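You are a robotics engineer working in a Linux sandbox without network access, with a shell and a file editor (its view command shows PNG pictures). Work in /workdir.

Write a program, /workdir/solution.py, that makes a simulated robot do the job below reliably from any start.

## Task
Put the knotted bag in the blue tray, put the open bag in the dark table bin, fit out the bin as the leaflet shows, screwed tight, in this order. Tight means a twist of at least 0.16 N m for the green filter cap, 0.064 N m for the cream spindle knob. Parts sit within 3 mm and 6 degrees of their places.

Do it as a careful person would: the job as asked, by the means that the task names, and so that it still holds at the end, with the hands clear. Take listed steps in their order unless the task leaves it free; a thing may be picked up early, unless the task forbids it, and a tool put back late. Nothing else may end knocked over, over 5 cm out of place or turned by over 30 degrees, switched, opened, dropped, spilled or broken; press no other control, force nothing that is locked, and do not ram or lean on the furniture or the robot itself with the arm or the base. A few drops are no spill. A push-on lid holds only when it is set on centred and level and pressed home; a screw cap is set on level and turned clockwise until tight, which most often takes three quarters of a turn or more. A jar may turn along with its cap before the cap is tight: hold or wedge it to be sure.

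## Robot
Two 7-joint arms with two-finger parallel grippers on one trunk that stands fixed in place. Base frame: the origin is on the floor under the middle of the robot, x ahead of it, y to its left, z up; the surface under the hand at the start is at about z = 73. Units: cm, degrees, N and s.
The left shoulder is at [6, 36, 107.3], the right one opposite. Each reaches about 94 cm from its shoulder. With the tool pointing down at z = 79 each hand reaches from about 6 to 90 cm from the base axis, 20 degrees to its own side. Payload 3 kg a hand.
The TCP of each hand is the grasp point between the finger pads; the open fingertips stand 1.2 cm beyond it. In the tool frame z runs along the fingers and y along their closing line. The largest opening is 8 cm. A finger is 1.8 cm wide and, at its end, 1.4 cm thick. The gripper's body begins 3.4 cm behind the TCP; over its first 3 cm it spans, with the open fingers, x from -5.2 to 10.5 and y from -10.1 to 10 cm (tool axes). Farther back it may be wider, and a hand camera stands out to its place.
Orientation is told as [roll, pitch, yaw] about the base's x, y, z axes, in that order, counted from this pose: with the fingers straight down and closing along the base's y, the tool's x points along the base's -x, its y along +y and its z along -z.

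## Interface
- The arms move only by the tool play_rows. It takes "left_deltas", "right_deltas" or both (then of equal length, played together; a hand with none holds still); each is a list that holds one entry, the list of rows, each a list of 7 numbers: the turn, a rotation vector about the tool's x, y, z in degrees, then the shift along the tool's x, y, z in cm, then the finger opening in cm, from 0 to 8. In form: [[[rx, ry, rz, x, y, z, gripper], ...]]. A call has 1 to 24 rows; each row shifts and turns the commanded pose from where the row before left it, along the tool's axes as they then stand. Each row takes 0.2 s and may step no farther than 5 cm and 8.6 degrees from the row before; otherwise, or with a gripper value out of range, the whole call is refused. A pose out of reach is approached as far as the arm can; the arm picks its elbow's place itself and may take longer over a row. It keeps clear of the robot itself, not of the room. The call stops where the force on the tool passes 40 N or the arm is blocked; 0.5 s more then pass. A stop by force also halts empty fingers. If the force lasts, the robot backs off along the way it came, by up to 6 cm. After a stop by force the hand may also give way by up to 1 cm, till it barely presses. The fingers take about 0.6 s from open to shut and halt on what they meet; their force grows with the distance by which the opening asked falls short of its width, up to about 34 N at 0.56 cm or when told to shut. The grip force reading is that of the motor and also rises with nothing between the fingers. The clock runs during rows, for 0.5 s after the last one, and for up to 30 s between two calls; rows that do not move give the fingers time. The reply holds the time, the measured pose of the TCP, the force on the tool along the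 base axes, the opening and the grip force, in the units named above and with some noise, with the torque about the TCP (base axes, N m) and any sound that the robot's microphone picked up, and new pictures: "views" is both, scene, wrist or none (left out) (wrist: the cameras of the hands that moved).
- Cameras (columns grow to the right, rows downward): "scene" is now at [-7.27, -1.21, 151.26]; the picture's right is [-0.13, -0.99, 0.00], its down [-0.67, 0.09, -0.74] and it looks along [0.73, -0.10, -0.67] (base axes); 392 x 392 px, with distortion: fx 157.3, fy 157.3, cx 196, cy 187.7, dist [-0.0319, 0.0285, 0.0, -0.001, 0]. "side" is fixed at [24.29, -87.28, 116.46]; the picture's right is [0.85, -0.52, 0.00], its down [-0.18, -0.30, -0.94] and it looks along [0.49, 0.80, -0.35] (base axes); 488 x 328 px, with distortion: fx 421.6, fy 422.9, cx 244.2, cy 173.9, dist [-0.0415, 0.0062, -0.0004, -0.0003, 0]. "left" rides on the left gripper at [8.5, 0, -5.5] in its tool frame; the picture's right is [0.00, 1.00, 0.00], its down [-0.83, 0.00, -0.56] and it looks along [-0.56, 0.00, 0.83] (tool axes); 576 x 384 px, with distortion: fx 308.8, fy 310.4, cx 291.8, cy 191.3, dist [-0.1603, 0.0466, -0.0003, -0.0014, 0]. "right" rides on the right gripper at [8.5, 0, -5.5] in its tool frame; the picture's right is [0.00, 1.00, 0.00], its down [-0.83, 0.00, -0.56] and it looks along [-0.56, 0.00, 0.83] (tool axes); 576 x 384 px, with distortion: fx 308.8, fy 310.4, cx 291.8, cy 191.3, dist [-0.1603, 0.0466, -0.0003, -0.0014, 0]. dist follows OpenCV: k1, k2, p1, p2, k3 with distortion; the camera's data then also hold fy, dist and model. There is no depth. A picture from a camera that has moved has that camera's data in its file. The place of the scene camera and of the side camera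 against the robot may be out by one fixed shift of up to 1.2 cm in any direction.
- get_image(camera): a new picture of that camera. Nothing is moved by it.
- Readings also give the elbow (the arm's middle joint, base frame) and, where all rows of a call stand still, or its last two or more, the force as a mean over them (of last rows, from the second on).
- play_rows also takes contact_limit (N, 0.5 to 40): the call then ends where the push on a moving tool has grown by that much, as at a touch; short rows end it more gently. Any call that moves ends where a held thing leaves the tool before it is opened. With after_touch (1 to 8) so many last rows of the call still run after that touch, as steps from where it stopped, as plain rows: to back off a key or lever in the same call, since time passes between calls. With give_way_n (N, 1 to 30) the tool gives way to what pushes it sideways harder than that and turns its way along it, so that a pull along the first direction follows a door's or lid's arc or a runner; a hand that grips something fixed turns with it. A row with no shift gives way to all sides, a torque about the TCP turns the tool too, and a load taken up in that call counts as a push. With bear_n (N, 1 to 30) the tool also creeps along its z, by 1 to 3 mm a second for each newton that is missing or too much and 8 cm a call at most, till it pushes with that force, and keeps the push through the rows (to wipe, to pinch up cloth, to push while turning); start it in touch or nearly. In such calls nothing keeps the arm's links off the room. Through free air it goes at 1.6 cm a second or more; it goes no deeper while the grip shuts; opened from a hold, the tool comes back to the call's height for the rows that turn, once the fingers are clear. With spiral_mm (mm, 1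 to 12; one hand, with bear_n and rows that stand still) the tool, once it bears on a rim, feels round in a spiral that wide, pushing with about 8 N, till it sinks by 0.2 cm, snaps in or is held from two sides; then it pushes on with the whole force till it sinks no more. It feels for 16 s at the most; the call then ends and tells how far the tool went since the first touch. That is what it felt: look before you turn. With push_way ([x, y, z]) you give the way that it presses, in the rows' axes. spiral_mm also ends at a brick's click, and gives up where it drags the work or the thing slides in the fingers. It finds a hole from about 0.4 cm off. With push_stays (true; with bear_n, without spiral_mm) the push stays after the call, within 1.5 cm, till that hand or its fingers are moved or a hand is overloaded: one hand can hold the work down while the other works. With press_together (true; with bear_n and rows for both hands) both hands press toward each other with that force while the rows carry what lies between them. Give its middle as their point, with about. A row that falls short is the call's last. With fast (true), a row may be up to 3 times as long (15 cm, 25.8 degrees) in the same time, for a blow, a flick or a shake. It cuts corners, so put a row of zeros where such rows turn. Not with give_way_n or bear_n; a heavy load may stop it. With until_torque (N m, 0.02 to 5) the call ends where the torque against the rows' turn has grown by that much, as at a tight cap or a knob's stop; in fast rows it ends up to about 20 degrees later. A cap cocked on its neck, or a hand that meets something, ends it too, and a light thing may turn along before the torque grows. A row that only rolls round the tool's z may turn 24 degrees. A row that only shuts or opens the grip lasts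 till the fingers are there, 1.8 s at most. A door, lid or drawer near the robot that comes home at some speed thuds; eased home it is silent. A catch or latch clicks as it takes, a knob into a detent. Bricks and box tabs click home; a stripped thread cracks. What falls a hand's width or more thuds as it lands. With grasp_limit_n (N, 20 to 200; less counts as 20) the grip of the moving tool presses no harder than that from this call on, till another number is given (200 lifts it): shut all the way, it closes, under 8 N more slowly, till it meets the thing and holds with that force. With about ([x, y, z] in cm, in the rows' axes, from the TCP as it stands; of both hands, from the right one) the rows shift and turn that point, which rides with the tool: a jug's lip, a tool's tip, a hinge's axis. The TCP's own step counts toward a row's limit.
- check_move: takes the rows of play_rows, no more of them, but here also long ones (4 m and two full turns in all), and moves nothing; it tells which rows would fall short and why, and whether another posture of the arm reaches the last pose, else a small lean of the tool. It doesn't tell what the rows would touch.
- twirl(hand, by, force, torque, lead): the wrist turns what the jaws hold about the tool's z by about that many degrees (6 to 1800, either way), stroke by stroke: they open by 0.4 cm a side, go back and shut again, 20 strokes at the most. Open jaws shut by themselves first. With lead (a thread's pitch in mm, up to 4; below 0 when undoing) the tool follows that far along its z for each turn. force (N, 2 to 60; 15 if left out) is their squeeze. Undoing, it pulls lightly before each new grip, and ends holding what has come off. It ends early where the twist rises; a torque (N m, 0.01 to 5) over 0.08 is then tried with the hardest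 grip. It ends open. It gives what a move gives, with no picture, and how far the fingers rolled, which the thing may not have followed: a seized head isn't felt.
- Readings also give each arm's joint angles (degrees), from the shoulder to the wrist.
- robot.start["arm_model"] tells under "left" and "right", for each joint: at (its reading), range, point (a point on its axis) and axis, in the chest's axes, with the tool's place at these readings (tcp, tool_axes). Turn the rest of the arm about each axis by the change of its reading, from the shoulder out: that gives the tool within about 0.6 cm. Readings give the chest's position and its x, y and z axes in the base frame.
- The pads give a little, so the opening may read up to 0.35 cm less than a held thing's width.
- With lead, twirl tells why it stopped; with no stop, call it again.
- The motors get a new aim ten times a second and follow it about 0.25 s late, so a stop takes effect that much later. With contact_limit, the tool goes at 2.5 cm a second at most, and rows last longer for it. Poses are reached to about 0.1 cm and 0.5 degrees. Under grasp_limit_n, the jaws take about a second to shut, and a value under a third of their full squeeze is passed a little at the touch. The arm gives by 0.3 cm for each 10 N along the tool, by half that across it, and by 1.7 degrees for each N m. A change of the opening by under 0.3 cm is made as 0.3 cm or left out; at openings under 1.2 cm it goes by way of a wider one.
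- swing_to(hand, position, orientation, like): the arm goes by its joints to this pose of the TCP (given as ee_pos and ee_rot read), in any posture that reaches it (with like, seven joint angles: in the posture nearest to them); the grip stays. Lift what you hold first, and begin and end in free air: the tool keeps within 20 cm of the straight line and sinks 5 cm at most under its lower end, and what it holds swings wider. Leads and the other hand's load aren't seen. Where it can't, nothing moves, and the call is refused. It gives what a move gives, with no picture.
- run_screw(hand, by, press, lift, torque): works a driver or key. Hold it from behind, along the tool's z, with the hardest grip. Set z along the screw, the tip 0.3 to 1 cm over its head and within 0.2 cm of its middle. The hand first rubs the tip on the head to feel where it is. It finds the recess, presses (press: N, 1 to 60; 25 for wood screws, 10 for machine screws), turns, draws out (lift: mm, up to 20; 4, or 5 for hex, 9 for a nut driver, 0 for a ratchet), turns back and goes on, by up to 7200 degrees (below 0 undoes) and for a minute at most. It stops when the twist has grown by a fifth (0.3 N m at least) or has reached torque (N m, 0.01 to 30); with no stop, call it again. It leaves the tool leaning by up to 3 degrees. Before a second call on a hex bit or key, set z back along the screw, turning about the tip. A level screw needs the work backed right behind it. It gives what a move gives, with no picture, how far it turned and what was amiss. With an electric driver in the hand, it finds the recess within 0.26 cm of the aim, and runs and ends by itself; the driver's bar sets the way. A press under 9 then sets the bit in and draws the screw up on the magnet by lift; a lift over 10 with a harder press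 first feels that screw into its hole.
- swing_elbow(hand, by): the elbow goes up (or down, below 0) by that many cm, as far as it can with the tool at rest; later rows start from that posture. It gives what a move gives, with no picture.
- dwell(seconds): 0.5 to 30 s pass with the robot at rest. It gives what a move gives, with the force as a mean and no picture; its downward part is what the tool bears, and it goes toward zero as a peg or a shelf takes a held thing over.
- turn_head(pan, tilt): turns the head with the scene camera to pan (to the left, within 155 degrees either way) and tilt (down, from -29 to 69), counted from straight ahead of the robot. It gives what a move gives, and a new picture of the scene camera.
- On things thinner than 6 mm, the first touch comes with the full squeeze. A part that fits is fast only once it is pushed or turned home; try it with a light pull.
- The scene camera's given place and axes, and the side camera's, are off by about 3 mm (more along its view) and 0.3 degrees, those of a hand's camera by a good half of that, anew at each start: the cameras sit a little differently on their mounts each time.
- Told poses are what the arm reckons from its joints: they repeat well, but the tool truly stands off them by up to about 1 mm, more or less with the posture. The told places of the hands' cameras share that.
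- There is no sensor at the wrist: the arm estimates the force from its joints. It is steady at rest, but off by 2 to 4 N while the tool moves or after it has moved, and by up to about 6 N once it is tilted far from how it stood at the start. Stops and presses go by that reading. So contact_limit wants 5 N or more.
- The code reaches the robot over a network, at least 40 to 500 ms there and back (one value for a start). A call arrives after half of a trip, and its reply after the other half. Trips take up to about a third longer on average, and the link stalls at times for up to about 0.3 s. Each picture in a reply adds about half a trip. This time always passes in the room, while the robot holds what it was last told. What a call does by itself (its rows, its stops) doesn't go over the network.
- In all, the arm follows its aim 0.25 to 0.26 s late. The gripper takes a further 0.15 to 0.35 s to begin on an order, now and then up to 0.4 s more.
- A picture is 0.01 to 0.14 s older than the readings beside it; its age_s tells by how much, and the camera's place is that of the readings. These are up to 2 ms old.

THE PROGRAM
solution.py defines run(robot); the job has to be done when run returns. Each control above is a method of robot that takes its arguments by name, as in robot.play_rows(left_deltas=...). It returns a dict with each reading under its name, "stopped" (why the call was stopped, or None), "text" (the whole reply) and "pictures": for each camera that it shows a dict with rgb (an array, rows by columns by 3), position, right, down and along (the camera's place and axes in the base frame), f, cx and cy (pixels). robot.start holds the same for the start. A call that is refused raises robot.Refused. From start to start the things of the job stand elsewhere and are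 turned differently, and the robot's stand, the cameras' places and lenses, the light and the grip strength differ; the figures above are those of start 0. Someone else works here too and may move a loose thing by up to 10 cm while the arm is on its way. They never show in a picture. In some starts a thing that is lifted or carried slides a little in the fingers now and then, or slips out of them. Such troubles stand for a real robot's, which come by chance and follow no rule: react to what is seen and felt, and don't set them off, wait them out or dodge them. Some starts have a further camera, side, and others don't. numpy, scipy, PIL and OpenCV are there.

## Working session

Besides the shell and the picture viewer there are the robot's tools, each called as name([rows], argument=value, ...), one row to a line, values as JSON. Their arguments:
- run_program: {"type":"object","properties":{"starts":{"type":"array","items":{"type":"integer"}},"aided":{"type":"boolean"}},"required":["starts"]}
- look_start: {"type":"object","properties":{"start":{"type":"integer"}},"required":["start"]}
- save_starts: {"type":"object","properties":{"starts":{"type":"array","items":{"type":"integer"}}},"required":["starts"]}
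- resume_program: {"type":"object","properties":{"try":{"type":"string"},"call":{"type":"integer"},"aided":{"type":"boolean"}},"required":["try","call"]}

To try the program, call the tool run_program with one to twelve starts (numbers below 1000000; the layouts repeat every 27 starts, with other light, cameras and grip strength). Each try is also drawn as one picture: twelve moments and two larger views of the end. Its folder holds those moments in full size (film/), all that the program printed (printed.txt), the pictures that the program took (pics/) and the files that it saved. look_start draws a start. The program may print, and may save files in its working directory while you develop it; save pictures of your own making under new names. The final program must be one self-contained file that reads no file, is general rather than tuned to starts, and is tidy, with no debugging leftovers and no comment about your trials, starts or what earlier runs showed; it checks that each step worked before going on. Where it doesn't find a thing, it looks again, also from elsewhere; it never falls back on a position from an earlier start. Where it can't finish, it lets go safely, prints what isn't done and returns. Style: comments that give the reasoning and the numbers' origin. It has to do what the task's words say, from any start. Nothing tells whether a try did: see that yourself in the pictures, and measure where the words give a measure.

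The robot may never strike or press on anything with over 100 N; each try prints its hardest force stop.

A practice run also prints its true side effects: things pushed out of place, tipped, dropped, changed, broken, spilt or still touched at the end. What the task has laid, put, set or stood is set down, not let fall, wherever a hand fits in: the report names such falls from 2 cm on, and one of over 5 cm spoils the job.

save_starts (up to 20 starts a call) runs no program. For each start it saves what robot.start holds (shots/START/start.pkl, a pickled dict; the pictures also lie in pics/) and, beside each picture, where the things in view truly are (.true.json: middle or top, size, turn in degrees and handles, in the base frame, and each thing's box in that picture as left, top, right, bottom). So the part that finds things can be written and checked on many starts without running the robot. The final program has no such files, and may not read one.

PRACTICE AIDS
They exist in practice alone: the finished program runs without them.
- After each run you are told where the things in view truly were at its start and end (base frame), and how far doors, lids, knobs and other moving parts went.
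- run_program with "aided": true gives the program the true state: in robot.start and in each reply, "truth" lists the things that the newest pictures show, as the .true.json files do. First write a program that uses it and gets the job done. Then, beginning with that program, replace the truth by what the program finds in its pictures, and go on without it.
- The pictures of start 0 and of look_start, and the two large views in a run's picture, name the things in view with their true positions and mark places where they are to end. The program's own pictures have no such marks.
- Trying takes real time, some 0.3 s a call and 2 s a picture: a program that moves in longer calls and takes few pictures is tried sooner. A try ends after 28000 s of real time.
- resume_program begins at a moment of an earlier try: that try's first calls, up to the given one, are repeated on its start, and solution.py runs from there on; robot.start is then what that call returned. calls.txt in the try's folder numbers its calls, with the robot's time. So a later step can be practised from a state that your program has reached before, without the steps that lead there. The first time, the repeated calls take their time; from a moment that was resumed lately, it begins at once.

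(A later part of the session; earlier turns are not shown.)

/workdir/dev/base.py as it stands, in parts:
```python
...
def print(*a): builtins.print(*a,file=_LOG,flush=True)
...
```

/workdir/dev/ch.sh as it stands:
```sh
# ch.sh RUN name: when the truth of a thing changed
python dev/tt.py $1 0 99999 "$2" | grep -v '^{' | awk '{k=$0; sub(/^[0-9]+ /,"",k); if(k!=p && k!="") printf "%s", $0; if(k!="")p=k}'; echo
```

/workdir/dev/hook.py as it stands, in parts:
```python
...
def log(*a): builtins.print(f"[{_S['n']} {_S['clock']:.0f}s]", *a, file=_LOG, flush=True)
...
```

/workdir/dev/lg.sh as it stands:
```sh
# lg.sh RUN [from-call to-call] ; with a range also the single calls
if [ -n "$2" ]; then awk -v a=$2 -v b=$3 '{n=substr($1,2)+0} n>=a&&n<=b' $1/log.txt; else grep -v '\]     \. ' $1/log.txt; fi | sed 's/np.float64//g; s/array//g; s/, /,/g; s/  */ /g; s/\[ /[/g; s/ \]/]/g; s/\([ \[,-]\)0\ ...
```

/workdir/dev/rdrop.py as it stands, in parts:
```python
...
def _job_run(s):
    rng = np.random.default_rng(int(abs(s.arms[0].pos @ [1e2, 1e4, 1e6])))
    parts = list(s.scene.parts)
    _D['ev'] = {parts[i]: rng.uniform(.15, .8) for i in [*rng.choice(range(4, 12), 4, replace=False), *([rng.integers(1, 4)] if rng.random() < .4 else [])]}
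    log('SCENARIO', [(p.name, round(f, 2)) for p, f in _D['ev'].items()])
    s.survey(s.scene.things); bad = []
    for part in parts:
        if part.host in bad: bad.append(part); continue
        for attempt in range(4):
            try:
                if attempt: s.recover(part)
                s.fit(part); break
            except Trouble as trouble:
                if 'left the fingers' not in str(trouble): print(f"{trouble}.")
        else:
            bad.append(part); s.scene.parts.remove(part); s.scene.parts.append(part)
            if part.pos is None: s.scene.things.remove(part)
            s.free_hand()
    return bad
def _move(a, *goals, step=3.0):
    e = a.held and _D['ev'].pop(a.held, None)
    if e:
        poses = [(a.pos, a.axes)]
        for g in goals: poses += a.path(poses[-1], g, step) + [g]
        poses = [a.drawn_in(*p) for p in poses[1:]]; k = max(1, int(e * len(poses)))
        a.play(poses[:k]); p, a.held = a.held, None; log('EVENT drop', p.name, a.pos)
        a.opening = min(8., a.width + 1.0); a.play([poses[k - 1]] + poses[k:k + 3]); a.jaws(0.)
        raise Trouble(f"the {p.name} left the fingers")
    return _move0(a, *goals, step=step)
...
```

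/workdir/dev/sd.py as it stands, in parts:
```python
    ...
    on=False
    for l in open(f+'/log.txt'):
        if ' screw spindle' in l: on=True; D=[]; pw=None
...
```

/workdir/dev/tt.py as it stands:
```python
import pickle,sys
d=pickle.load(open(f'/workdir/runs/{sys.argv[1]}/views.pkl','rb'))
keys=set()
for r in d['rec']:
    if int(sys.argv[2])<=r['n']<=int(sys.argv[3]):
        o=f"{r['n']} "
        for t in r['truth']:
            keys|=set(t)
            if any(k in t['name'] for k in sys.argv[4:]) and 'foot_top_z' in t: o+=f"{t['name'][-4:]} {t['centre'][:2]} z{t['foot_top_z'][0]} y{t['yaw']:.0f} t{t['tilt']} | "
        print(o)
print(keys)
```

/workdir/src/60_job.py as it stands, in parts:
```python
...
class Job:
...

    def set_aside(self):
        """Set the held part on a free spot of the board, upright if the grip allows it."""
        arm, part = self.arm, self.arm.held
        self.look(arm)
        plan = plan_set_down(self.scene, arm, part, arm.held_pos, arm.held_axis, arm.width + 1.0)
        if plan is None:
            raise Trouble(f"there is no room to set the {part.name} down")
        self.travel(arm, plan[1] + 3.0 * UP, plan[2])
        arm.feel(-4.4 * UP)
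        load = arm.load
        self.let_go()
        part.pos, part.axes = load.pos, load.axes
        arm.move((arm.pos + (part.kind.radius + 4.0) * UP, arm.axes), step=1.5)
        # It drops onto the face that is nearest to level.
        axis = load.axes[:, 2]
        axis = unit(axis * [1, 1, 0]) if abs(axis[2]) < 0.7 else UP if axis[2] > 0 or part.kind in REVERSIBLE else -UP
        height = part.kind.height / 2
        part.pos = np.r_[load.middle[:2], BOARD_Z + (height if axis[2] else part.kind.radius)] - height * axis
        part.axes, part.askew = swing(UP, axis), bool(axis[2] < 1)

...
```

run_program(starts=[101,102,103,104,105,106,107,108,109,110,111,112], aided=true)

```text
start 101: the program ran to its end; ended at 853 s after 460 calls; force stops 0; side effects: none; picture: runs/023_start101/film.png
truly, at the start (base frame, cm): knotted bag middle [73.1, 3.5, 83.8], turned -90.0 degrees; carry tray top [65.6, 32.2, 74.3], turned -90.0 degrees; open bag middle [65.6, 18.0, 78.6]; green rim ring middle [84.1, 34.2, 75.0], turned 146.0 degrees; cream bin lid middle [85.1, 16.3, 75.7], turned -90.0 degrees; charcoal filter middle [60.5, -41.4, 75.0], turned 36.0 degrees; small bag roll middle [61.8, -16.0, 77.0], turned -154.0 degrees; small bag roll middle [75.6, -28.0, 77.0], turned -90.0 degrees; round wooden brush middle [64.6, -36.0, 77.7], turned -90.0 degrees; small scent bottle middle [74.6, -36.0, 78.8], turned -90.0 degrees; green filter cap middle [62.6, -28.0, 75.2], turned -90.0 degrees; cream spindle knob middle [85.0, -14.6, 74.8], turned -22.0 degrees; cream spindle knob middle [68.5, -22.9, 74.8], turned 36.0 degrees; blue tray middle [65.6, 32.2, 75.6], turned -90.0 degrees; dark table bin middle [73.1, -2.0, 81.2],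 turned -90.0 degrees; beige work board middle [74.1, -1.5, 73.4], turned -90.0 degrees
truly, at the end (base frame, cm): knotted bag middle [65.7, 32.1, 82.6], turned -90.0 degrees; carry tray top [65.6, 32.2, 74.3], turned -90.0 degrees; open bag middle [73.6, 2.5, 80.3]; green rim ring middle [73.2, 3.4, 88.8], turned 147.0 degrees; cream bin lid middle [73.2, 3.4, 91.0], turned -90.0 degrees; charcoal filter middle [73.2, 3.5, 93.1], turned 51.0 degrees; small bag roll middle [72.4, -6.7, 77.1], turned 12.0 degrees; small bag roll middle [75.6, -28.0, 77.0], turned -90.0 degrees; round wooden brush middle [69.8, -12.1, 79.3], turned -90.0 degrees; small scent bottle middle [74.6, -36.0, 78.8], turned -90.0 degrees; green filter cap middle [74.1, -35.5, 82.5], turned -155.0 degrees; cream spindle knob middle [85.2, -14.7, 74.8], turned -22.0 degrees; cream spindle knob middle [76.4, -6.8, 83.4], turned 69.0 degrees; dark table bin middle [73.1, -2.1, 81.2], turned -90.0 degrees; beige work board middle [74.1, -1.5, 73.4], turned -90.0 degrees; leaflet middle [106.8, 0.1, 86.3], turned -89.0 degrees
the filter cap is not to be seen.
the scent bottle is not to be seen.
the scent bottle is not to be seen.
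the scent bottle is not to be seen.
the scent bottle is not to be seen.
the scent bottle is not to be seen.
the right hand met something on its way down.
the scent bottle is not to be seen.
the scent bottle is not to be seen.
the scent bottle is not to be seen.
the scent bottle is not to be seen.
the scent bottle is not to be seen.
the scent bottle is not to be seen.
CRASH

start 102: the program ran to its end; ended at 872 s after 379 calls; force stops 1, the hardest at 65 N; side effects: bin rim on the floor; picture: runs/023_start102/film.png
truly, at the start (base frame, cm): knotted bag middle [73.1, 3.5, 83.8], turned -90.0 degrees; carry tray top [65.6, 32.2, 74.3], turned -90.0 degrees; open bag middle [65.6, 18.0, 78.6]; green rim ring middle [85.7, 38.4, 75.0], turned 82.0 degrees; cream bin lid middle [85.1, 16.3, 75.7], turned -90.0 degrees; charcoal filter middle [85.1, -16.0, 75.0], turned -105.0 degrees; small bag roll middle [56.1, -17.0, 77.0], turned 31.0 degrees; small bag roll middle [75.6, -28.0, 77.0], turned -90.0 degrees; round wooden brush middle [67.2, -39.5, 77.7], turned -88.0 degrees; small scent bottle middle [74.6, -36.0, 78.8], turned -90.0 degrees; green filter cap middle [62.6, -28.0, 75.2], turned -90.0 degrees; cream spindle knob middle [61.3, -22.5, 74.8], turned 165.0 degrees; cream spindle knob middle [74.9, -41.4, 74.8], turned -165.0 degrees; blue tray middle [65.6, 32.2, 75.6], turned -90.0 degrees; dark table bin middle [73.1, -2.0, 81.2], turned -90.0 degrees; beige work board middle [74.1, -1.5, 73.4], turned -90.0 degrees
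truly, at the end (base frame, cm): knotted bag middle [65.7, 32.2, 82.6], turned -90.0 degrees; carry tray top [65.6, 32.2, 74.3], turned -90.0 degrees; open bag middle [74.3, 0.3, 80.2]; dark table bin top [74.5, -0.6, 75.5], turned -102.0 degrees; green rim ring middle [67.1, 5.1, 1.1], turned -60.0 degrees; cream bin lid middle [85.1, 16.3, 75.7], turned -90.0 degrees; charcoal filter middle [85.1, -16.0, 75.0], turned -105.0 degrees; small bag roll middle [69.1, -9.8, 78.6], turned 66.0 degrees; small bag roll middle [75.7, -11.2, 78.6], turned 31.0 degrees; round wooden brush middle [68.1, -15.0, 79.3], turned -88.0 degrees; small scent bottle middle [74.5, -16.3, 80.4], turned -90.0 degrees; green filter cap middle [62.6, -27.9, 75.2], turned -90.0 degrees; cream spindle knob middle [75.6, -11.3, 83.4], turned 25.0 degrees; cream spindle knob middle [69.1, -9.9, 83.4], turned -1.0 degrees; blue tray middle [65.6, 32.2, 75.6], turned -90.0 degrees
the rim ring is not to be seen.
the rim ring is not to be seen.
the rim ring is not to be seen.
Not done: rim ring, lid, filter, filter cap

start 103: the program ran to its end; ended at 1223 s after 582 calls; force stops 0; side effects: bin vent on the floor; picture: runs/023_start103/film.png
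truly, at the start (base frame, cm): knotted bag middle [73.1, 3.5, 83.8], turned -90.0 degrees; carry tray top [65.6, 32.2, 74.3], turned -90.0 degrees; open bag middle [65.6, 18.0, 78.6]; green rim ring middle [83.1, 34.7, 75.0], turned 124.0 degrees; cream bin lid middle [85.1, 16.3, 75.7], turned -90.0 degrees; charcoal filter middle [57.2, -41.3, 75.0], turned 27.0 degrees; small bag roll middle [65.2, -20.8, 77.0], turned 55.0 degrees; small bag roll middle [72.4, -29.8, 77.0], turned 139.0 degrees; round wooden brush middle [64.1, -40.4, 77.7], turned -166.0 degrees; small scent bottle middle [74.6, -36.0, 78.8], turned -90.0 degrees; green filter cap middle [62.6, -28.0, 75.2], turned -90.0 degrees; cream spindle knob middle [57.4, -18.6, 74.8], turned -20.0 degrees; cream spindle knob middle [75.6, -41.6, 74.8], turned 96.0 degrees; blue tray middle [65.6, 32.2, 75.6], turned -90.0 degrees
truly, at the end (base frame, cm): knotted bag middle [65.7, 32.3, 82.6], turned -90.0 degrees; carry tray top [65.6, 32.2, 74.3], turned -90.0 degrees; open bag middle [69.5, 20.2, 79.8]; dark table bin top [73.2, 3.4, 75.5], turned -90.0 degrees; green rim ring middle [73.2, 3.5, 88.8], turned 124.0 degrees; cream bin lid middle [73.3, 3.5, 91.0], turned -91.0 degrees; charcoal filter middle [73.3, 3.6, 92.9], turned -160.0 degrees; small bag roll middle [76.5, -6.8, 78.6], turned 55.0 degrees; small bag roll middle [69.9, -6.7, 78.6], turned -125.0 degrees; round wooden brush middle [69.9, -12.0, 79.3], turned -167.0 degrees; small scent bottle middle [76.5, -12.1, 80.4], turned -91.0 degrees; green filter cap middle [-19.9, 17.9, 2.5], turned 88.0 degrees; cream spindle knob middle [76.5, -6.8, 83.4], turned 116.0 degrees; cream spindle knob middle [69.9, -6.8, 83.4], turned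 -114.0 degrees; blue tray middle [65.6, 32.2, 75.6], turned -90.0 degrees
no grip on the open bag is free and in reach.
no grip on the open bag is free and in reach.
the jaws closed to 0.0 cm on the open bag.
the jaws closed to 3.8 cm on the filter cap.
the filter cap is not to be seen.
the filter cap is not to be seen.
the filter cap is not to be seen.
the bag roll is no longer where it was.
Not done: open bag, filter cap

start 104: the program ran to its end; ended at 1033 s after 504 calls; force stops 0; side effects: none; picture: runs/023_start104/film.png
truly, at the start (base frame, cm): knotted bag middle [73.1, -1.5, 83.8], turned -90.0 degrees; carry tray top [65.6, 27.2, 74.3], turned -90.0 degrees; open bag middle [65.6, 13.0, 78.6]; green rim ring middle [82.3, 32.5, 75.0], turned 5.0 degrees; cream bin lid middle [85.1, 11.3, 75.7], turned -90.0 degrees; charcoal filter middle [62.6, -25.0, 75.0], turned -90.0 degrees; small bag roll middle [59.9, -18.6, 77.0], turned 114.0 degrees; small bag roll middle [75.6, -33.0, 77.0], turned -90.0 degrees; round wooden brush middle [64.6, -41.0, 77.7], turned -90.0 degrees; small scent bottle middle [73.4, -39.9, 78.8], turned 81.0 degrees; green filter cap middle [62.6, -33.0, 75.2], turned -90.0 degrees; cream spindle knob middle [70.6, -25.7, 74.8], turned -35.0 degrees; cream spindle knob middle [68.6, -33.0, 74.8], turned -90.0 degrees; blue tray middle [65.6, 27.2, 75.6], turned -90.0 degrees; dark table bin middle [73.1, -7.0, 81.2], turned -90.0 degrees; beige work board middle [74.1, -6.5, 73.4], turned -90.0 degrees
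truly, at the end (base frame, cm): knotted bag middle [65.6, 27.3, 82.6], turned -90.0 degrees; carry tray top [65.7, 27.2, 74.3], turned -90.0 degrees; open bag middle [74.1, -2.5, 80.3]; green rim ring middle [73.5, -1.8, 88.8], turned -16.0 degrees; cream bin lid middle [73.6, -1.8, 91.0], turned -136.0 degrees; small bag roll middle [77.1, -11.8, 78.6], turned 156.0 degrees; small bag roll middle [70.4, -12.0, 78.6], turned 30.0 degrees; round wooden brush middle [70.5, -17.3, 79.3], turned -83.0 degrees; small scent bottle middle [77.1, -17.2, 80.4], turned 81.0 degrees; green filter cap middle [73.6, -1.8, 93.1], turned 80.0 degrees; cream spindle knob middle [70.4, -12.0, 83.4], turned 101.0 degrees; cream spindle knob middle [77.0, -11.9, 83.4], turned -52.0 degrees; blue tray middle [65.7, 27.2, 75.6], turned -90.0 degrees
no grip on the lid is free and in reach.
All parts are in place.

start 105: the program ran to its end; ended at 950 s after 477 calls; force stops 0; side effects: none; picture: runs/023_start105/film.png
truly, at the start (base frame, cm): knotted bag middle [73.1, 3.5, 83.8], turned -90.0 degrees; carry tray top [65.6, 32.2, 74.3], turned -90.0 degrees; open bag middle [65.6, 18.0, 78.6]; green rim ring middle [82.8, 35.4, 75.0], turned -177.0 degrees; cream bin lid middle [85.1, 16.3, 75.7], turned -90.0 degrees; charcoal filter middle [57.2, -15.6, 75.0], turned -40.0 degrees; small bag roll middle [75.6, -20.0, 77.0], turned -90.0 degrees; small bag roll middle [75.6, -28.0, 77.0], turned -90.0 degrees; round wooden brush middle [63.5, -39.0, 77.7], turned -84.0 degrees; small scent bottle middle [72.0, -33.4, 78.8], turned -109.0 degrees; green filter cap middle [69.6, -21.3, 75.2], turned 89.0 degrees; cream spindle knob middle [58.7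, -2.8, 74.8], turned -114.0 degrees; cream spindle knob middle [76.7, -41.1, 74.8], turned 45.0 degrees; blue tray middle [65.6, 32.2, 75.6], turned -90.0 degrees; dark table bin middle [73.1, -2.0, 81.2], turned -90.0 degrees; beige work board middle [74.1, -1.5, 73.4], turned -90.0 degrees
truly, at the end (base frame, cm): knotted bag middle [65.7, 32.2, 82.6], turned -90.0 degrees; carry tray top [65.6, 32.2, 74.3], turned -90.0 degrees; open bag middle [73.5, 2.5, 80.3]; dark table bin top [73.2, 3.5, 75.5], turned -90.0 degrees; green rim ring middle [73.3, 3.5, 88.8], turned 179.0 degrees; cream bin lid middle [73.4, 3.5, 91.0], turned -119.0 degrees; charcoal filter middle [73.4, 3.5, 92.9], turned -66.0 degrees; small bag roll middle [69.8, -6.8, 78.6], turned -90.0 degrees; small bag roll middle [76.5, -6.8, 78.6], turned -33.0 degrees; round wooden brush middle [69.8, -12.0, 79.3], turned -84.0 degrees; small scent bottle middle [76.3, -12.2, 80.4], turned -108.0 degrees; green filter cap middle [73.4, 3.5, 93.1], turned -70.0 degrees; cream spindle knob middle [76.4, -6.8, 83.4], turned 132.0 degrees; cream spindle knob middle [69.8, -6.7, 83.4], turned 109.0 degrees; blue tray middle [65.6, 32.2, 75.6], turned -90.0 degrees
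All parts are in place.

start 106: the program ran to its end; ended at 1087 s after 402 calls; force stops 0; side effects: none; picture: runs/023_start106/film.png
truly, at the start (base frame, cm): knotted bag middle [73.1, -6.5, 83.8], turned -90.0 degrees; carry tray top [65.6, 22.2, 74.3], turned -90.0 degrees; open bag middle [65.6, 8.0, 78.6]; green rim ring middle [84.0, 24.0, 75.0], turned -97.0 degrees; cream bin lid middle [85.1, 6.3, 75.7], turned -90.0 degrees; charcoal filter middle [60.1, -31.2, 75.0], turned 76.0 degrees; small bag roll middle [75.6, -30.0, 77.0], turned -90.0 degrees; small bag roll middle [75.6, -38.0, 77.0], turned -90.0 degrees; round wooden brush middle [64.6, -46.0, 77.7], turned -90.0 degrees; small scent bottle middle [73.5, -43.7, 78.8], turned 135.0 degrees; green filter cap middle [62.6, -38.0, 75.2], turned -90.0 degrees; cream spindle knob middle [88.1, -24.4, 74.8], turned -164.0 degrees; cream spindle knob middle [68.6, -38.0, 74.8], turned -90.0 degrees; blue tray middle [65.6, 22.2, 75.6], turned -90.0 degrees
truly, at the end (base frame, cm): knotted bag middle [65.5, 22.2, 82.6], turned -90.0 degrees; carry tray top [65.7, 22.2, 74.3], turned -90.0 degrees; open bag middle [73.9, -7.3, 80.3]; green rim ring middle [73.3, -6.5, 88.8], turned -104.0 degrees; cream bin lid middle [73.3, -6.6, 91.0], turned -124.0 degrees; charcoal filter middle [73.3, -6.7, 93.0], turned 41.0 degrees; small bag roll middle [76.5, -16.7, 78.6], turned -99.0 degrees; small bag roll middle [70.9, -40.7, 75.5], turned 156.0 degrees; round wooden brush middle [69.9, -21.9, 79.3], turned -80.0 degrees; small scent bottle middle [76.4, -22.0, 80.4], turned 137.0 degrees; green filter cap middle [73.3, -6.6, 93.1], turned -133.0 degrees; cream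 spindle knob middle [69.9, -16.7, 83.4], turned 40.0 degrees; cream spindle knob middle [68.6, -38.0, 74.8], turned -90.0 degrees; blue tray middle [65.7, 22.2, 75.6], turned -90.0 degrees
no grip on the bag roll is free and in reach.
no grip on the bag roll is free and in reach.
no grip on the bag roll is free and in reach.
no grip on the spindle knob is free and in reach.
no grip on the spindle knob is free and in reach.
no grip on the spindle knob is free and in reach.
no grip on the spindle knob is free and in reach.
Not done: bag roll, spindle knob

start 107: the program ran to its end; ended at 917 s after 467 calls; force stops 0; side effects: none; picture: runs/023_start107/film.png
truly, at the start (base frame, cm): knotted bag middle [78.1, 8.5, 83.8], turned -90.0 degrees; carry tray top [70.6, 37.2, 74.3], turned -90.0 degrees; open bag middle [70.6, 23.0, 78.6]; green rim ring middle [88.8, 44.3, 75.0], turned -171.0 degrees; cream bin lid middle [90.1, 21.3, 75.7], turned -90.0 degrees; charcoal filter middle [67.6, -15.0, 75.0], turned -90.0 degrees; small bag roll middle [80.6, -15.0, 77.0], turned -90.0 degrees; small bag roll middle [80.6, -23.0, 77.0], turned -90.0 degrees; round wooden brush middle [69.6, -31.0, 77.7], turned -90.0 degrees; small scent bottle middle [79.6, -31.0, 78.8], turned -90.0 degrees; green filter cap middle [67.6, -23.0, 75.2], turned -90.0 degrees; cream spindle knob middle [64.0, -8.2, 74.8], turned -7.0 degrees; cream spindle knob middle [73.8, -17.6, 74.8], turned 16.0 degrees; blue tray middle [70.6, 37.2, 75.6], turned -90.0 degrees; dark table bin middle [78.1, 3.0, 81.2], turned -90.0 degrees; beige work board middle [79.1, 3.5, 73.4], turned -90.0 degrees
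truly, at the end (base frame, cm): knotted bag middle [70.6, 37.1, 82.6], turned -90.0 degrees; carry tray top [70.7, 37.2, 74.3], turned -90.0 degrees; open bag middle [79.0, 7.6, 80.2]; dark table bin top [78.4, 8.4, 75.5], turned -90.0 degrees; green rim ring middle [78.5, 8.4, 88.8], turned 173.0 degrees; cream bin lid middle [78.5, 8.4, 91.0], turned -139.0 degrees; charcoal filter middle [78.5, 8.4, 92.9], turned -73.0 degrees; small bag roll middle [81.7, -1.8, 78.6], turned -62.0 degrees; small bag roll middle [75.1, -1.9, 78.6], turned 30.0 degrees; round wooden brush middle [75.1, -7.0, 79.3], turned -70.0 degrees; small scent bottle middle [81.6, -7.2, 80.4], turned -90.0 degrees; green filter cap middle [78.5, 8.4, 93.1], turned 139.0 degrees; cream spindle knob middle [81.6, -1.8, 83.4], turned -170.0 degrees; cream spindle knob middle [75.0, -1.8, 83.4], turned -149.0 degrees; blue tray middle [70.7, 37.2, 75.6], turned -90.0 degrees
All parts are in place.

start 108: the program ran to its end; ended at 1210 s after 496 calls; force stops 0; side effects: none; picture: runs/023_start108/film.png
truly, at the start (base frame, cm): knotted bag middle [73.1, -6.5, 83.8], turned -90.0 degrees; carry tray top [65.6, 22.2, 74.3], turned -90.0 degrees; open bag middle [65.6, 8.0, 78.6]; green rim ring middle [81.9, 28.6, 75.0], turned -84.0 degrees; cream bin lid middle [85.1, 6.3, 75.7], turned -90.0 degrees; charcoal filter middle [60.9, -24.8, 75.0], turned 73.0 degrees; small bag roll middle [75.6, -30.0, 77.0], turned -90.0 degrees; small bag roll middle [75.6, -38.0, 77.0], turned -90.0 degrees; round wooden brush middle [62.9, -50.0, 77.7], turned 50.0 degrees; small scent bottle middle [74.6, -46.0, 78.8], turned -90.0 degrees; green filter cap middle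 [62.6, -38.0, 75.2], turned -90.0 degrees; cream spindle knob middle [85.0, -24.3, 74.8], turned 111.0 degrees; cream spindle knob middle [81.7, -49.4, 74.8], turned -124.0 degrees; blue tray middle [65.6, 22.2, 75.6], turned -90.0 degrees; dark table bin middle [73.1, -12.0, 81.2], turned -90.0 degrees; beige work board middle [74.1, -11.5, 73.4], turned -90.0 degrees
truly, at the end (base frame, cm): knotted bag middle [65.6, 22.2, 82.6], turned -90.0 degrees; carry tray top [65.6, 22.2, 74.3], turned -90.0 degrees; open bag middle [73.8, -7.3, 80.3]; green rim ring middle [73.4, -6.5, 88.8], turned -92.0 degrees; cream bin lid middle [73.4, -6.6, 91.0], turned -133.0 degrees; charcoal filter middle [73.3, -6.6, 93.1], turned 30.0 degrees; small bag roll middle [69.8, -16.8, 78.6], turned -90.0 degrees; small bag roll middle [76.4, -16.7, 78.6], turned -92.0 degrees; round wooden brush middle [69.9, -21.9, 79.3], turned 50.0 degrees; small scent bottle middle [76.4, -22.0, 80.4], turned -88.0 degrees; green filter cap middle [73.4, -6.6, 93.1], turned 106.0 degrees; cream spindle knob middle [91.3, -16.2, 75.2], turned -170.0 degrees; cream spindle knob middle [76.4, -16.8, 83.4], turned 124.0 degrees; blue tray middle [65.6, 22.2, 75.6], turned -90.0 degrees
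the lid is no longer where it was.
no grip on the spindle knob is free and in reach.
no grip on the spindle knob is free and in reach.
no grip on the spindle knob is free and in reach.
Not done: spindle knob

start 109: the program ran to its end; ended at 1058 s after 454 calls; force stops 0; side effects: none; picture: runs/023_start109/film.png
truly, at the start (base frame, cm): knotted bag middle [73.1, 8.5, 83.8], turned -90.0 degrees; carry tray top [65.6, 37.2, 74.3], turned -90.0 degrees; open bag middle [65.6, 23.0, 78.6]; green rim ring middle [82.0, 41.8, 75.0], turned -17.0 degrees; cream bin lid middle [85.1, 21.3, 75.7], turned -90.0 degrees; charcoal filter middle [61.2, -13.5, 75.0], turned -41.0 degrees; small bag roll middle [58.0, -3.7, 77.0], turned -98.0 degrees; small bag roll middle [73.6, -25.2, 77.0], turned -95.0 degrees; round wooden brush middle [79.8, -34.0, 77.7], turned -101.0 degrees; small scent bottle middle [74.6, -31.0, 78.8], turned -90.0 degrees; green filter cap middle [62.6, -23.0, 75.2], turned -90.0 degrees; cream spindle knob middle [73.4, -13.9, 74.8], turned -55.0 degrees; cream spindle knob middle [68.6, -23.0, 74.8], turned -90.0 degrees; blue tray middle [65.6, 37.2, 75.6], turned -90.0 degrees; dark table bin middle [73.1, 3.0, 81.2], turned -90.0 degrees; beige work board middle [74.1, 3.5, 73.4], turned -90.0 degrees
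truly, at the end (base frame, cm): knotted bag middle [65.7, 37.1, 82.6], turned -90.0 degrees; carry tray top [65.7, 37.2, 74.3], turned -90.0 degrees; open bag middle [73.7, 9.5, 80.2]; green rim ring middle [73.4, 8.6, 88.8], turned -23.0 degrees; cream bin lid middle [73.5, 8.6, 91.0], turned -114.0 degrees; charcoal filter middle [73.5, 8.6, 93.0], turned -94.0 degrees; small bag roll middle [76.5, -1.8, 78.6], turned -98.0 degrees; small bag roll middle [69.8, -1.7, 78.6], turned 14.0 degrees; round wooden brush middle [69.9, -6.9, 79.3], turned -40.0 degrees; small scent bottle middle [76.4, -7.0, 80.4], turned -90.0 degrees; green filter cap middle [73.5, 8.6, 93.1], turned 41.0 degrees; cream spindle knob middle [73.4, -13.9, 74.8], turned -55.0 degrees; cream spindle knob middle [76.5, -1.7, 83.4], turned -161.0 degrees; blue tray middle [65.7, 37.2, 75.6], turned -90.0 degrees
the spindle knob is no longer where it was.
the spindle knob is no longer where it was.
the spindle knob is no longer where it was.
the spindle knob is no longer where it was.
Not done: spindle knob

start 110: the program ran to its end; ended at 958 s after 443 calls; force stops 0; side effects: none; picture: runs/023_start110/film.png
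truly, at the start (base frame, cm): knotted bag middle [73.1, 8.5, 83.8], turned -90.0 degrees; carry tray top [65.6, 37.2, 74.3], turned -90.0 degrees; open bag middle [65.6, 23.0, 78.6]; green rim ring middle [83.6, 36.7, 75.0], turned -90.0 degrees; cream bin lid middle [85.1, 21.3, 75.7], turned -90.0 degrees; charcoal filter middle [57.9, -15.1, 75.0], turned -17.0 degrees; small bag roll middle [86.9, -10.4, 77.0], turned 79.0 degrees; small bag roll middle [75.6, -23.0, 77.0], turned -90.0 degrees; round wooden brush middle [66.7, -34.7, 77.7], turned -90.0 degrees; small scent bottle middle [74.6, -31.0, 78.8], turned -90.0 degrees; green filter cap middle [82.8, -35.0, 75.2], turned -97.0 degrees; cream spindle knob middle [58.4, -3.7, 74.8], turned 150.0 degrees; cream spindle knob middle [68.6, -23.0, 74.8], turned -90.0 degrees; blue tray middle [65.6, 37.2, 75.6], turned -90.0 degrees; dark table bin middle [73.1, 3.0, 81.2], turned -90.0 degrees
truly, at the end (base frame, cm): knotted bag middle [65.6, 37.2, 82.6], turned -90.0 degrees; carry tray top [65.7, 37.2, 74.3], turned -90.0 degrees; open bag middle [72.5, 7.6, 80.2]; green rim ring middle [73.4, 8.5, 88.8], turned -92.0 degrees; cream bin lid middle [73.5, 8.5, 91.0], turned 128.0 degrees; charcoal filter middle [73.4, 8.5, 93.0], turned -159.0 degrees; small bag roll middle [70.0, -1.8, 78.6], turned 89.0 degrees; small bag roll middle [76.6, -1.7, 78.6], turned -96.0 degrees; round wooden brush middle [70.0, -6.9, 79.3], turned -90.0 degrees; small scent bottle middle [76.6, -7.1, 80.4], turned -89.0 degrees; green filter cap middle [73.5, 8.5, 93.1], turned 17.0 degrees; cream spindle knob middle [70.0, -1.7, 83.4], turned 12.0 degrees; cream spindle knob middle [76.6, -1.7, 83.4], turned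 -29.0 degrees; blue tray middle [65.7, 37.2, 75.6], turned -90.0 degrees
All parts are in place.

start 111: the program ran to its end; ended at 1338 s after 683 calls; force stops 0; side effects: none; picture: runs/023_start111/film.png
truly, at the start (base frame, cm): knotted bag middle [73.1, 8.5, 83.8], turned -90.0 degrees; carry tray top [65.6, 37.2, 74.3], turned -90.0 degrees; open bag middle [65.6, 23.0, 78.6]; green rim ring middle [85.0, 45.8, 74.8], turned -57.0 degrees; cream bin lid middle [85.1, 21.3, 75.7], turned -90.0 degrees; charcoal filter middle [57.2, -8.0, 75.0], turned -47.0 degrees; small bag roll middle [87.7, -10.3, 77.0], turned 6.0 degrees; small bag roll middle [74.3, -23.8, 77.0], turned -12.0 degrees; round wooden brush middle [64.6, -31.0, 77.7], turned -90.0 degrees; small scent bottle middle [74.6, -31.0, 78.8], turned -90.0 degrees; green filter cap middle [62.6, -23.0, 75.2], turned -90.0 degrees; cream spindle knob middle [57.2, -16.9, 74.8], turned 157.0 degrees; cream spindle knob middle [70.5, -16.5, 74.8], turned -69.0 degrees; blue tray middle [65.6, 37.2, 75.6], turned -90.0 degrees; dark table bin middle [73.1, 3.0, 81.2], turned -90.0 degrees; beige work board middle [74.1, 3.5, 73.4], turned -90.0 degrees
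truly, at the end (base frame, cm): knotted bag middle [65.6, 37.2, 82.6], turned -90.0 degrees; carry tray top [65.7, 37.2, 74.3], turned -90.0 degrees; open bag middle [72.6, 7.7, 80.2]; green rim ring middle [73.2, 8.4, 88.8], turned -67.0 degrees; cream bin lid middle [73.2, 8.3, 91.0], turned 165.0 degrees; charcoal filter middle [73.3, 8.3, 93.0], turned -116.0 degrees; small bag roll middle [76.5, -1.6, 78.6], turned -139.0 degrees; small bag roll middle [69.9, -1.6, 78.6], turned -12.0 degrees; round wooden brush middle [70.0, -6.8, 79.3], turned -92.0 degrees; small scent bottle middle [76.5, -6.9, 80.4], turned -90.0 degrees; green filter cap middle [73.2, 8.3, 93.1], turned 114.0 degrees; cream spindle knob middle [76.6, -1.6, 83.4], turned 4.0 degrees; cream spindle knob middle [70.0, -1.6, 83.4], turned 22.0 degrees; blue tray middle [65.7, 37.2, 75.6], turned -90.0 degrees
the right hand met something on its way down.
the right hand does not get to its place.
the spindle knob does not go into its seat.
All parts are in place.

start 112: the program ran to its end; ended at 1086 s after 451 calls; force stops 0; side effects: bin vent on the floor; picture: runs/023_start112/film.png
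truly, at the start (base frame, cm): knotted bag middle [73.1, 3.5, 83.8], turned -90.0 degrees; carry tray top [65.6, 32.2, 74.3], turned -90.0 degrees; open bag middle [65.6, 18.0, 78.6]; green rim ring middle [86.6, 41.2, 74.8], turned -41.0 degrees; cream bin lid middle [85.1, 16.3, 75.7], turned -90.0 degrees; charcoal filter middle [66.0, -19.7, 75.0], turned 164.0 degrees; small bag roll middle [56.7, -18.5, 77.0], turned 144.0 degrees; small bag roll middle [75.6, -28.0, 77.0], turned -90.0 degrees; round wooden brush middle [68.1, -40.3, 77.7], turned -101.0 degrees; small scent bottle middle [74.6, -36.0, 78.8], turned -90.0 degrees; green filter cap middle [62.6, -28.0, 75.2], turned -90.0 degrees; cream spindle knob middle [71.5, -19.1, 74.8], turned -176.0 degrees; cream spindle knob middle [68.6, -28.0, 74.8], turned -90.0 degrees; blue tray middle [65.6, 32.2, 75.6], turned -90.0 degrees; dark table bin middle [73.1, -2.0, 81.2], turned -90.0 degrees; beige work board middle [74.1, -1.5, 73.4], turned -90.0 degrees
truly, at the end (base frame, cm): knotted bag middle [65.6, 32.1, 82.6], turned -90.0 degrees; carry tray top [65.6, 32.2, 74.3], turned -90.0 degrees; open bag middle [73.7, 2.7, 80.3]; dark table bin top [73.1, 3.4, 75.5], turned -90.0 degrees; green rim ring middle [73.1, 3.4, 88.8], turned -41.0 degrees; cream bin lid middle [73.1, 3.4, 91.0], turned -90.0 degrees; charcoal filter middle [73.2, 3.4, 92.9], turned 162.0 degrees; small bag roll middle [76.3, -6.7, 78.6], turned 144.0 degrees; small bag roll middle [69.8, -6.8, 78.6], turned -8.0 degrees; round wooden brush middle [69.7, -11.9, 79.3], turned -101.0 degrees; small scent bottle middle [76.4, -12.2, 80.4], turned -90.0 degrees; green filter cap middle [69.1, 30.9, 1.3], turned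 -34.0 degrees; cream spindle knob middle [69.8, -6.7, 83.4], turned 148.0 degrees; cream spindle knob middle [70.3, -16.8, 75.2], turned -42.0 degrees; blue tray middle [65.6, 32.2, 75.6], turned -90.0 degrees
the filter cap is not to be seen.
the filter cap is not to be seen.
the filter cap is not to be seen.
no grip on the spindle knob is free and in reach.
no grip on the spindle knob is free and in reach.
no grip on the spindle knob is free and in reach.
Not done: filter cap, spindle knob
```

```bash
cd /workdir; cat > dev/ev.py <<'E'
# ev.py runs... compact list of events
import sys,re
for run in sys.argv[1:]:
    o=run.split('start')[1]+':'; drop=False; last=''
    for l in open(run+'/log.txt'):
        m=re.match(r'\[(\d+) (\d+)s\] +(.*)',l)
        if not m: continue
        n,t,x=m.groups()
        if x.startswith('EVENT drop'): o+=f'\n  {n} drop {x[11:].split("[")[0]}z{float(x.strip(" ]").split()[-1]):.0f}'; drop=True
        elif x.startswith('TROUBLE'):
            if 'left the fingers' in x and drop: drop=False
            elif 'left the fingers' in x: o+=f'\n  {n} NATURAL {x[12:-17]}'
            else: o+=f' !{n}'+('' if x==last else ' '+x[8:].replace('the ',''))
            last=x
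        elif x.startswith('set_aside'): o+=f' S{n}'
        elif x.startswith('SLIDE'): o+=f' ~{n}'
        elif x.startswith('Traceback'): o+=' CRASH'
    print(o)
E
python dev/ev.py runs/023_*; tail -12 runs/023_start101/log.txt | cut -c1-160
```

```text
101:
  112 drop filter cap z86 !148 filter cap is not to be seen !172 scent bottle is not to be seen !190
  200 drop bag roll z98 !220 scent bottle is not to be seen !243 !261 !269 right hand met something on its way down !287 scent bottle is not to be seen !305 !323
  381 drop spindle knob z85 !401 scent bottle is not to be seen !419 !437
102: ~56
  56 NATURAL rim ring !76 rim ring is not to be seen !95 !114
  123 drop bag roll z91
  190 drop spindle knob z87
  340 drop scent bottle z90
103:
  34 drop open bag z101 !60 no grip on open bag is free and in reach !75 !107 jaws closed to 0.0 cm on open bag
  155 drop filter z98 !209 jaws closed to 3.8 cm on filter cap !229 filter cap is not to be seen !254 !279
  289 drop bag roll z91 !333 bag roll is no longer where it was
  356 drop bag roll z98
  524 drop brush z93
104:
  70 drop lid z95 !88 no grip on lid is free and in reach
  132 drop filter z83
  178 drop filter cap z99
  257 drop bag roll z98
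  444 drop brush z93
105:
  173 drop bag roll z98 S197 S208
  239 drop bag roll z93
  356 drop spindle knob z93
  424 drop brush z93
106:
  87 drop filter z97
  182 drop bag roll z89
  227 drop bag roll z98 !244 no grip on bag roll is free and in reach !259 !274 !276 no grip on spindle knob is free and in reach !291 !306 !321
107:
  118 drop filter cap z96
  209 drop bag roll z98
  283 drop spindle knob z93
  430 drop scent bottle z95
108:
  50 drop rim ring z87 !88 lid is no longer where it was
  129 drop filter z95
  175 drop filter cap z98 ~206
  344 drop spindle knob z90 !361 no grip on spindle knob is free and in reach !376 !391
  400 drop brush z90 ~441
  441 NATURAL scent bottle ~463
  463 NATURAL scent bottle
109:
  71 drop lid z92
  202 drop bag roll z91 !309 spindle knob is no longer where it was !328 !347 !367
  376 drop brush z92
  419 drop scent bottle z95
110: ~107
  107 NATURAL filter cap
  290 drop spindle knob z93
  359 drop brush z93
  404 drop scent bottle z95
111:
  90 drop filter z90 ~114 ~138
  193 drop bag roll z98 !216 right hand met something on its way down !243 right hand does not get to its place S271 ~273 ~274
  308 drop bag roll z98 !502 spindle knob does not go into its seat S502
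  601 drop brush z93 ~646
  646 NATURAL scent bottle
112:
  110 drop filter cap z99 !137 filter cap is not to be seen !157 !177
  207 drop bag roll z98 S231
  265 drop spindle knob z90 !282 no grip on spindle knob is free and in reach !297 !312
  325 drop spindle knob z83 S348 S360 ~375
  File "solution.py", line 1281, in choose_grip
    part.last_seen = part.middle
                     ^^^^^^^^^^^
  File "solution.py", line 460, in middle
    return self.at(0, 0, self.kind.height / 2)
           ~~~~~~~^^^^^^^^^^^^^^^^^^^^^^^^^^^^
  File "solution.py", line 482, in at
    return self.pos + self.axes @ np.array([x, y, z])
           ~~~~~~~~~^~~~~~~~~~~~~~~~~~~~~~~~~~~~~~~~~
TypeError: unsupported operand type(s) for +: 'NoneType' and 'float'

[460 853s] END cpu 110
```

```bash
cd /workdir; W=230 sh dev/lg.sh runs/023_start102 48 58; grep -n 'force on the tool\|stopp\|blocked' runs/023_start102/log.txt | cut -c1-420 | head -5; sh dev/ch.sh 023_start102 'dark table bin' | cut -c1-600;  sh dev/ch.sh 023_start102 'rim ring' | cut -c1-600
```

```text
[48 128s] . l 6 [82.16 43.34 75.65] [-.5 . 35.] F [.4 1.1 1.1] T [-.12,.06,.18] w 4.4 contact=8.0
[49 129s] . l 1 [82.17 43.33 75.65] [-.6 . 35.1] F [.5 1. 1.3] T [-.13,.04,.19] w 1.38 grasp_l=200
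[49 129s] sight_seat
[50 135s] . l 23 [69.41 8.51 95.32] [.3 . 34.8] F [1.4 1.2 -2.1] T [-.01,.31,-.08] w 1.38
[51 136s] . l 1 [69.4 8.44 95.27] [.2 .1 34.8] F [1.1 .9 -1.8] T [.07,.31,-.08] w 1.38 views=wrist
[51 136s] held rim ring d [-.04 . .06] tilt .0 TRUE d [-.08 .03 .4] 1
[51 136s] fit bin 1 merit .05 edges .62 [73.09 3.33 73.99] d [.03 -.02 -.07] ERR [-.01 -.17 .09] tilt 0
[52 139s] . l 8 [69.49 8.39 91.48] [-.1 .3 34.8] F [1.8 -.8 -.4] T [.13,.24,.13] w 1.38 contact=8.0
[53 140s] . l 1 [69.49 8.41 91.51] [-.1 .3 34.8] F [1.8 -.8 -.3] T [.12,.24,.13] w 1.38 views=wrist
[53 140s] held rim ring d [-.02 . .02] tilt .0 TRUE d [-.07 .06 .31] 1
[53 140s] fit bin 2 merit .06 edges .65 [73.09 3.33 73.99] d [. -.01 .01] ERR [-.01 -.17 .09] tilt 0
[54 142s] . l 1 [69.5 8.43 90.68] [-.1 .3 35.3] F [.5 -.5 .] T [.04,.08,.08] w 1.38
[55 144s] . l 8 [69.51 8.43 89.45] [-.7 .2 35.2] F [1.3 -.3 .] T [.09,.14,.06] w 1.38 contact=6.0 TOUCH
[56 146s] SLIDE rim ring [.49 -.11 -1.08] pitch .7 tilt 10 at [72.8 3.1 90.1] Fz -1.3
[56 146s] . l 6 [69.63 8.49 89.55] [-1.6 .7 34.9] F [1. .5 -1.3] T [-.01,.14,.06] w .0 contact=22.0 stopped in row 3 (left hand): the force on the tool passed its limit at 65 N (the readings are from after the stop); the commanded
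[56 146s] TROUBLE the rim ring left the fingers
[56 146s] recover rim ring
[56 146s] leave 
[57 147s] . l 1 [69.57 8.32 89.41] [-.8 .4 35.] F [1. -.4 -1.8] T [.02,.18,.12] w 1.0 grasp_l=200
[58 150s] . l 7 [69.51 8.31 99.43] [-.8 .4 35.] F [1.5 .2 -1.6] T [.05,.1,-.03] w 1.0
[58 150s] survey
132:[56 146s]     . l 6 [69.63  8.49 89.55] [-1.6  0.7 34.9] F [ 1.   0.5 -1.3] T [-0.01, 0.14, 0.06] w 0.0 contact=22.0 stopped in row 3 (left hand): the force on the tool passed its limit at 65 N (the readings are from after the stop); the commanded pose is now the measured one
2  bin [73.1, -2.0] z73.9 y-90 t0 | 61  bin [73.3, -5.9] z73.9 y-102 t0 | 311  bin [73.3, -6.0] z73.9 y-102 t0 | 
2 ring [85.7, 38.4] z73.9 y82 t0 | 51 ring [73.0, 3.4] z93.2 y82 t1 | 53 ring [73.1, 3.4] z89.5 y82 t1 | 61 ring [67.1, 5.1] z0.0 y-60 t180 | 
```

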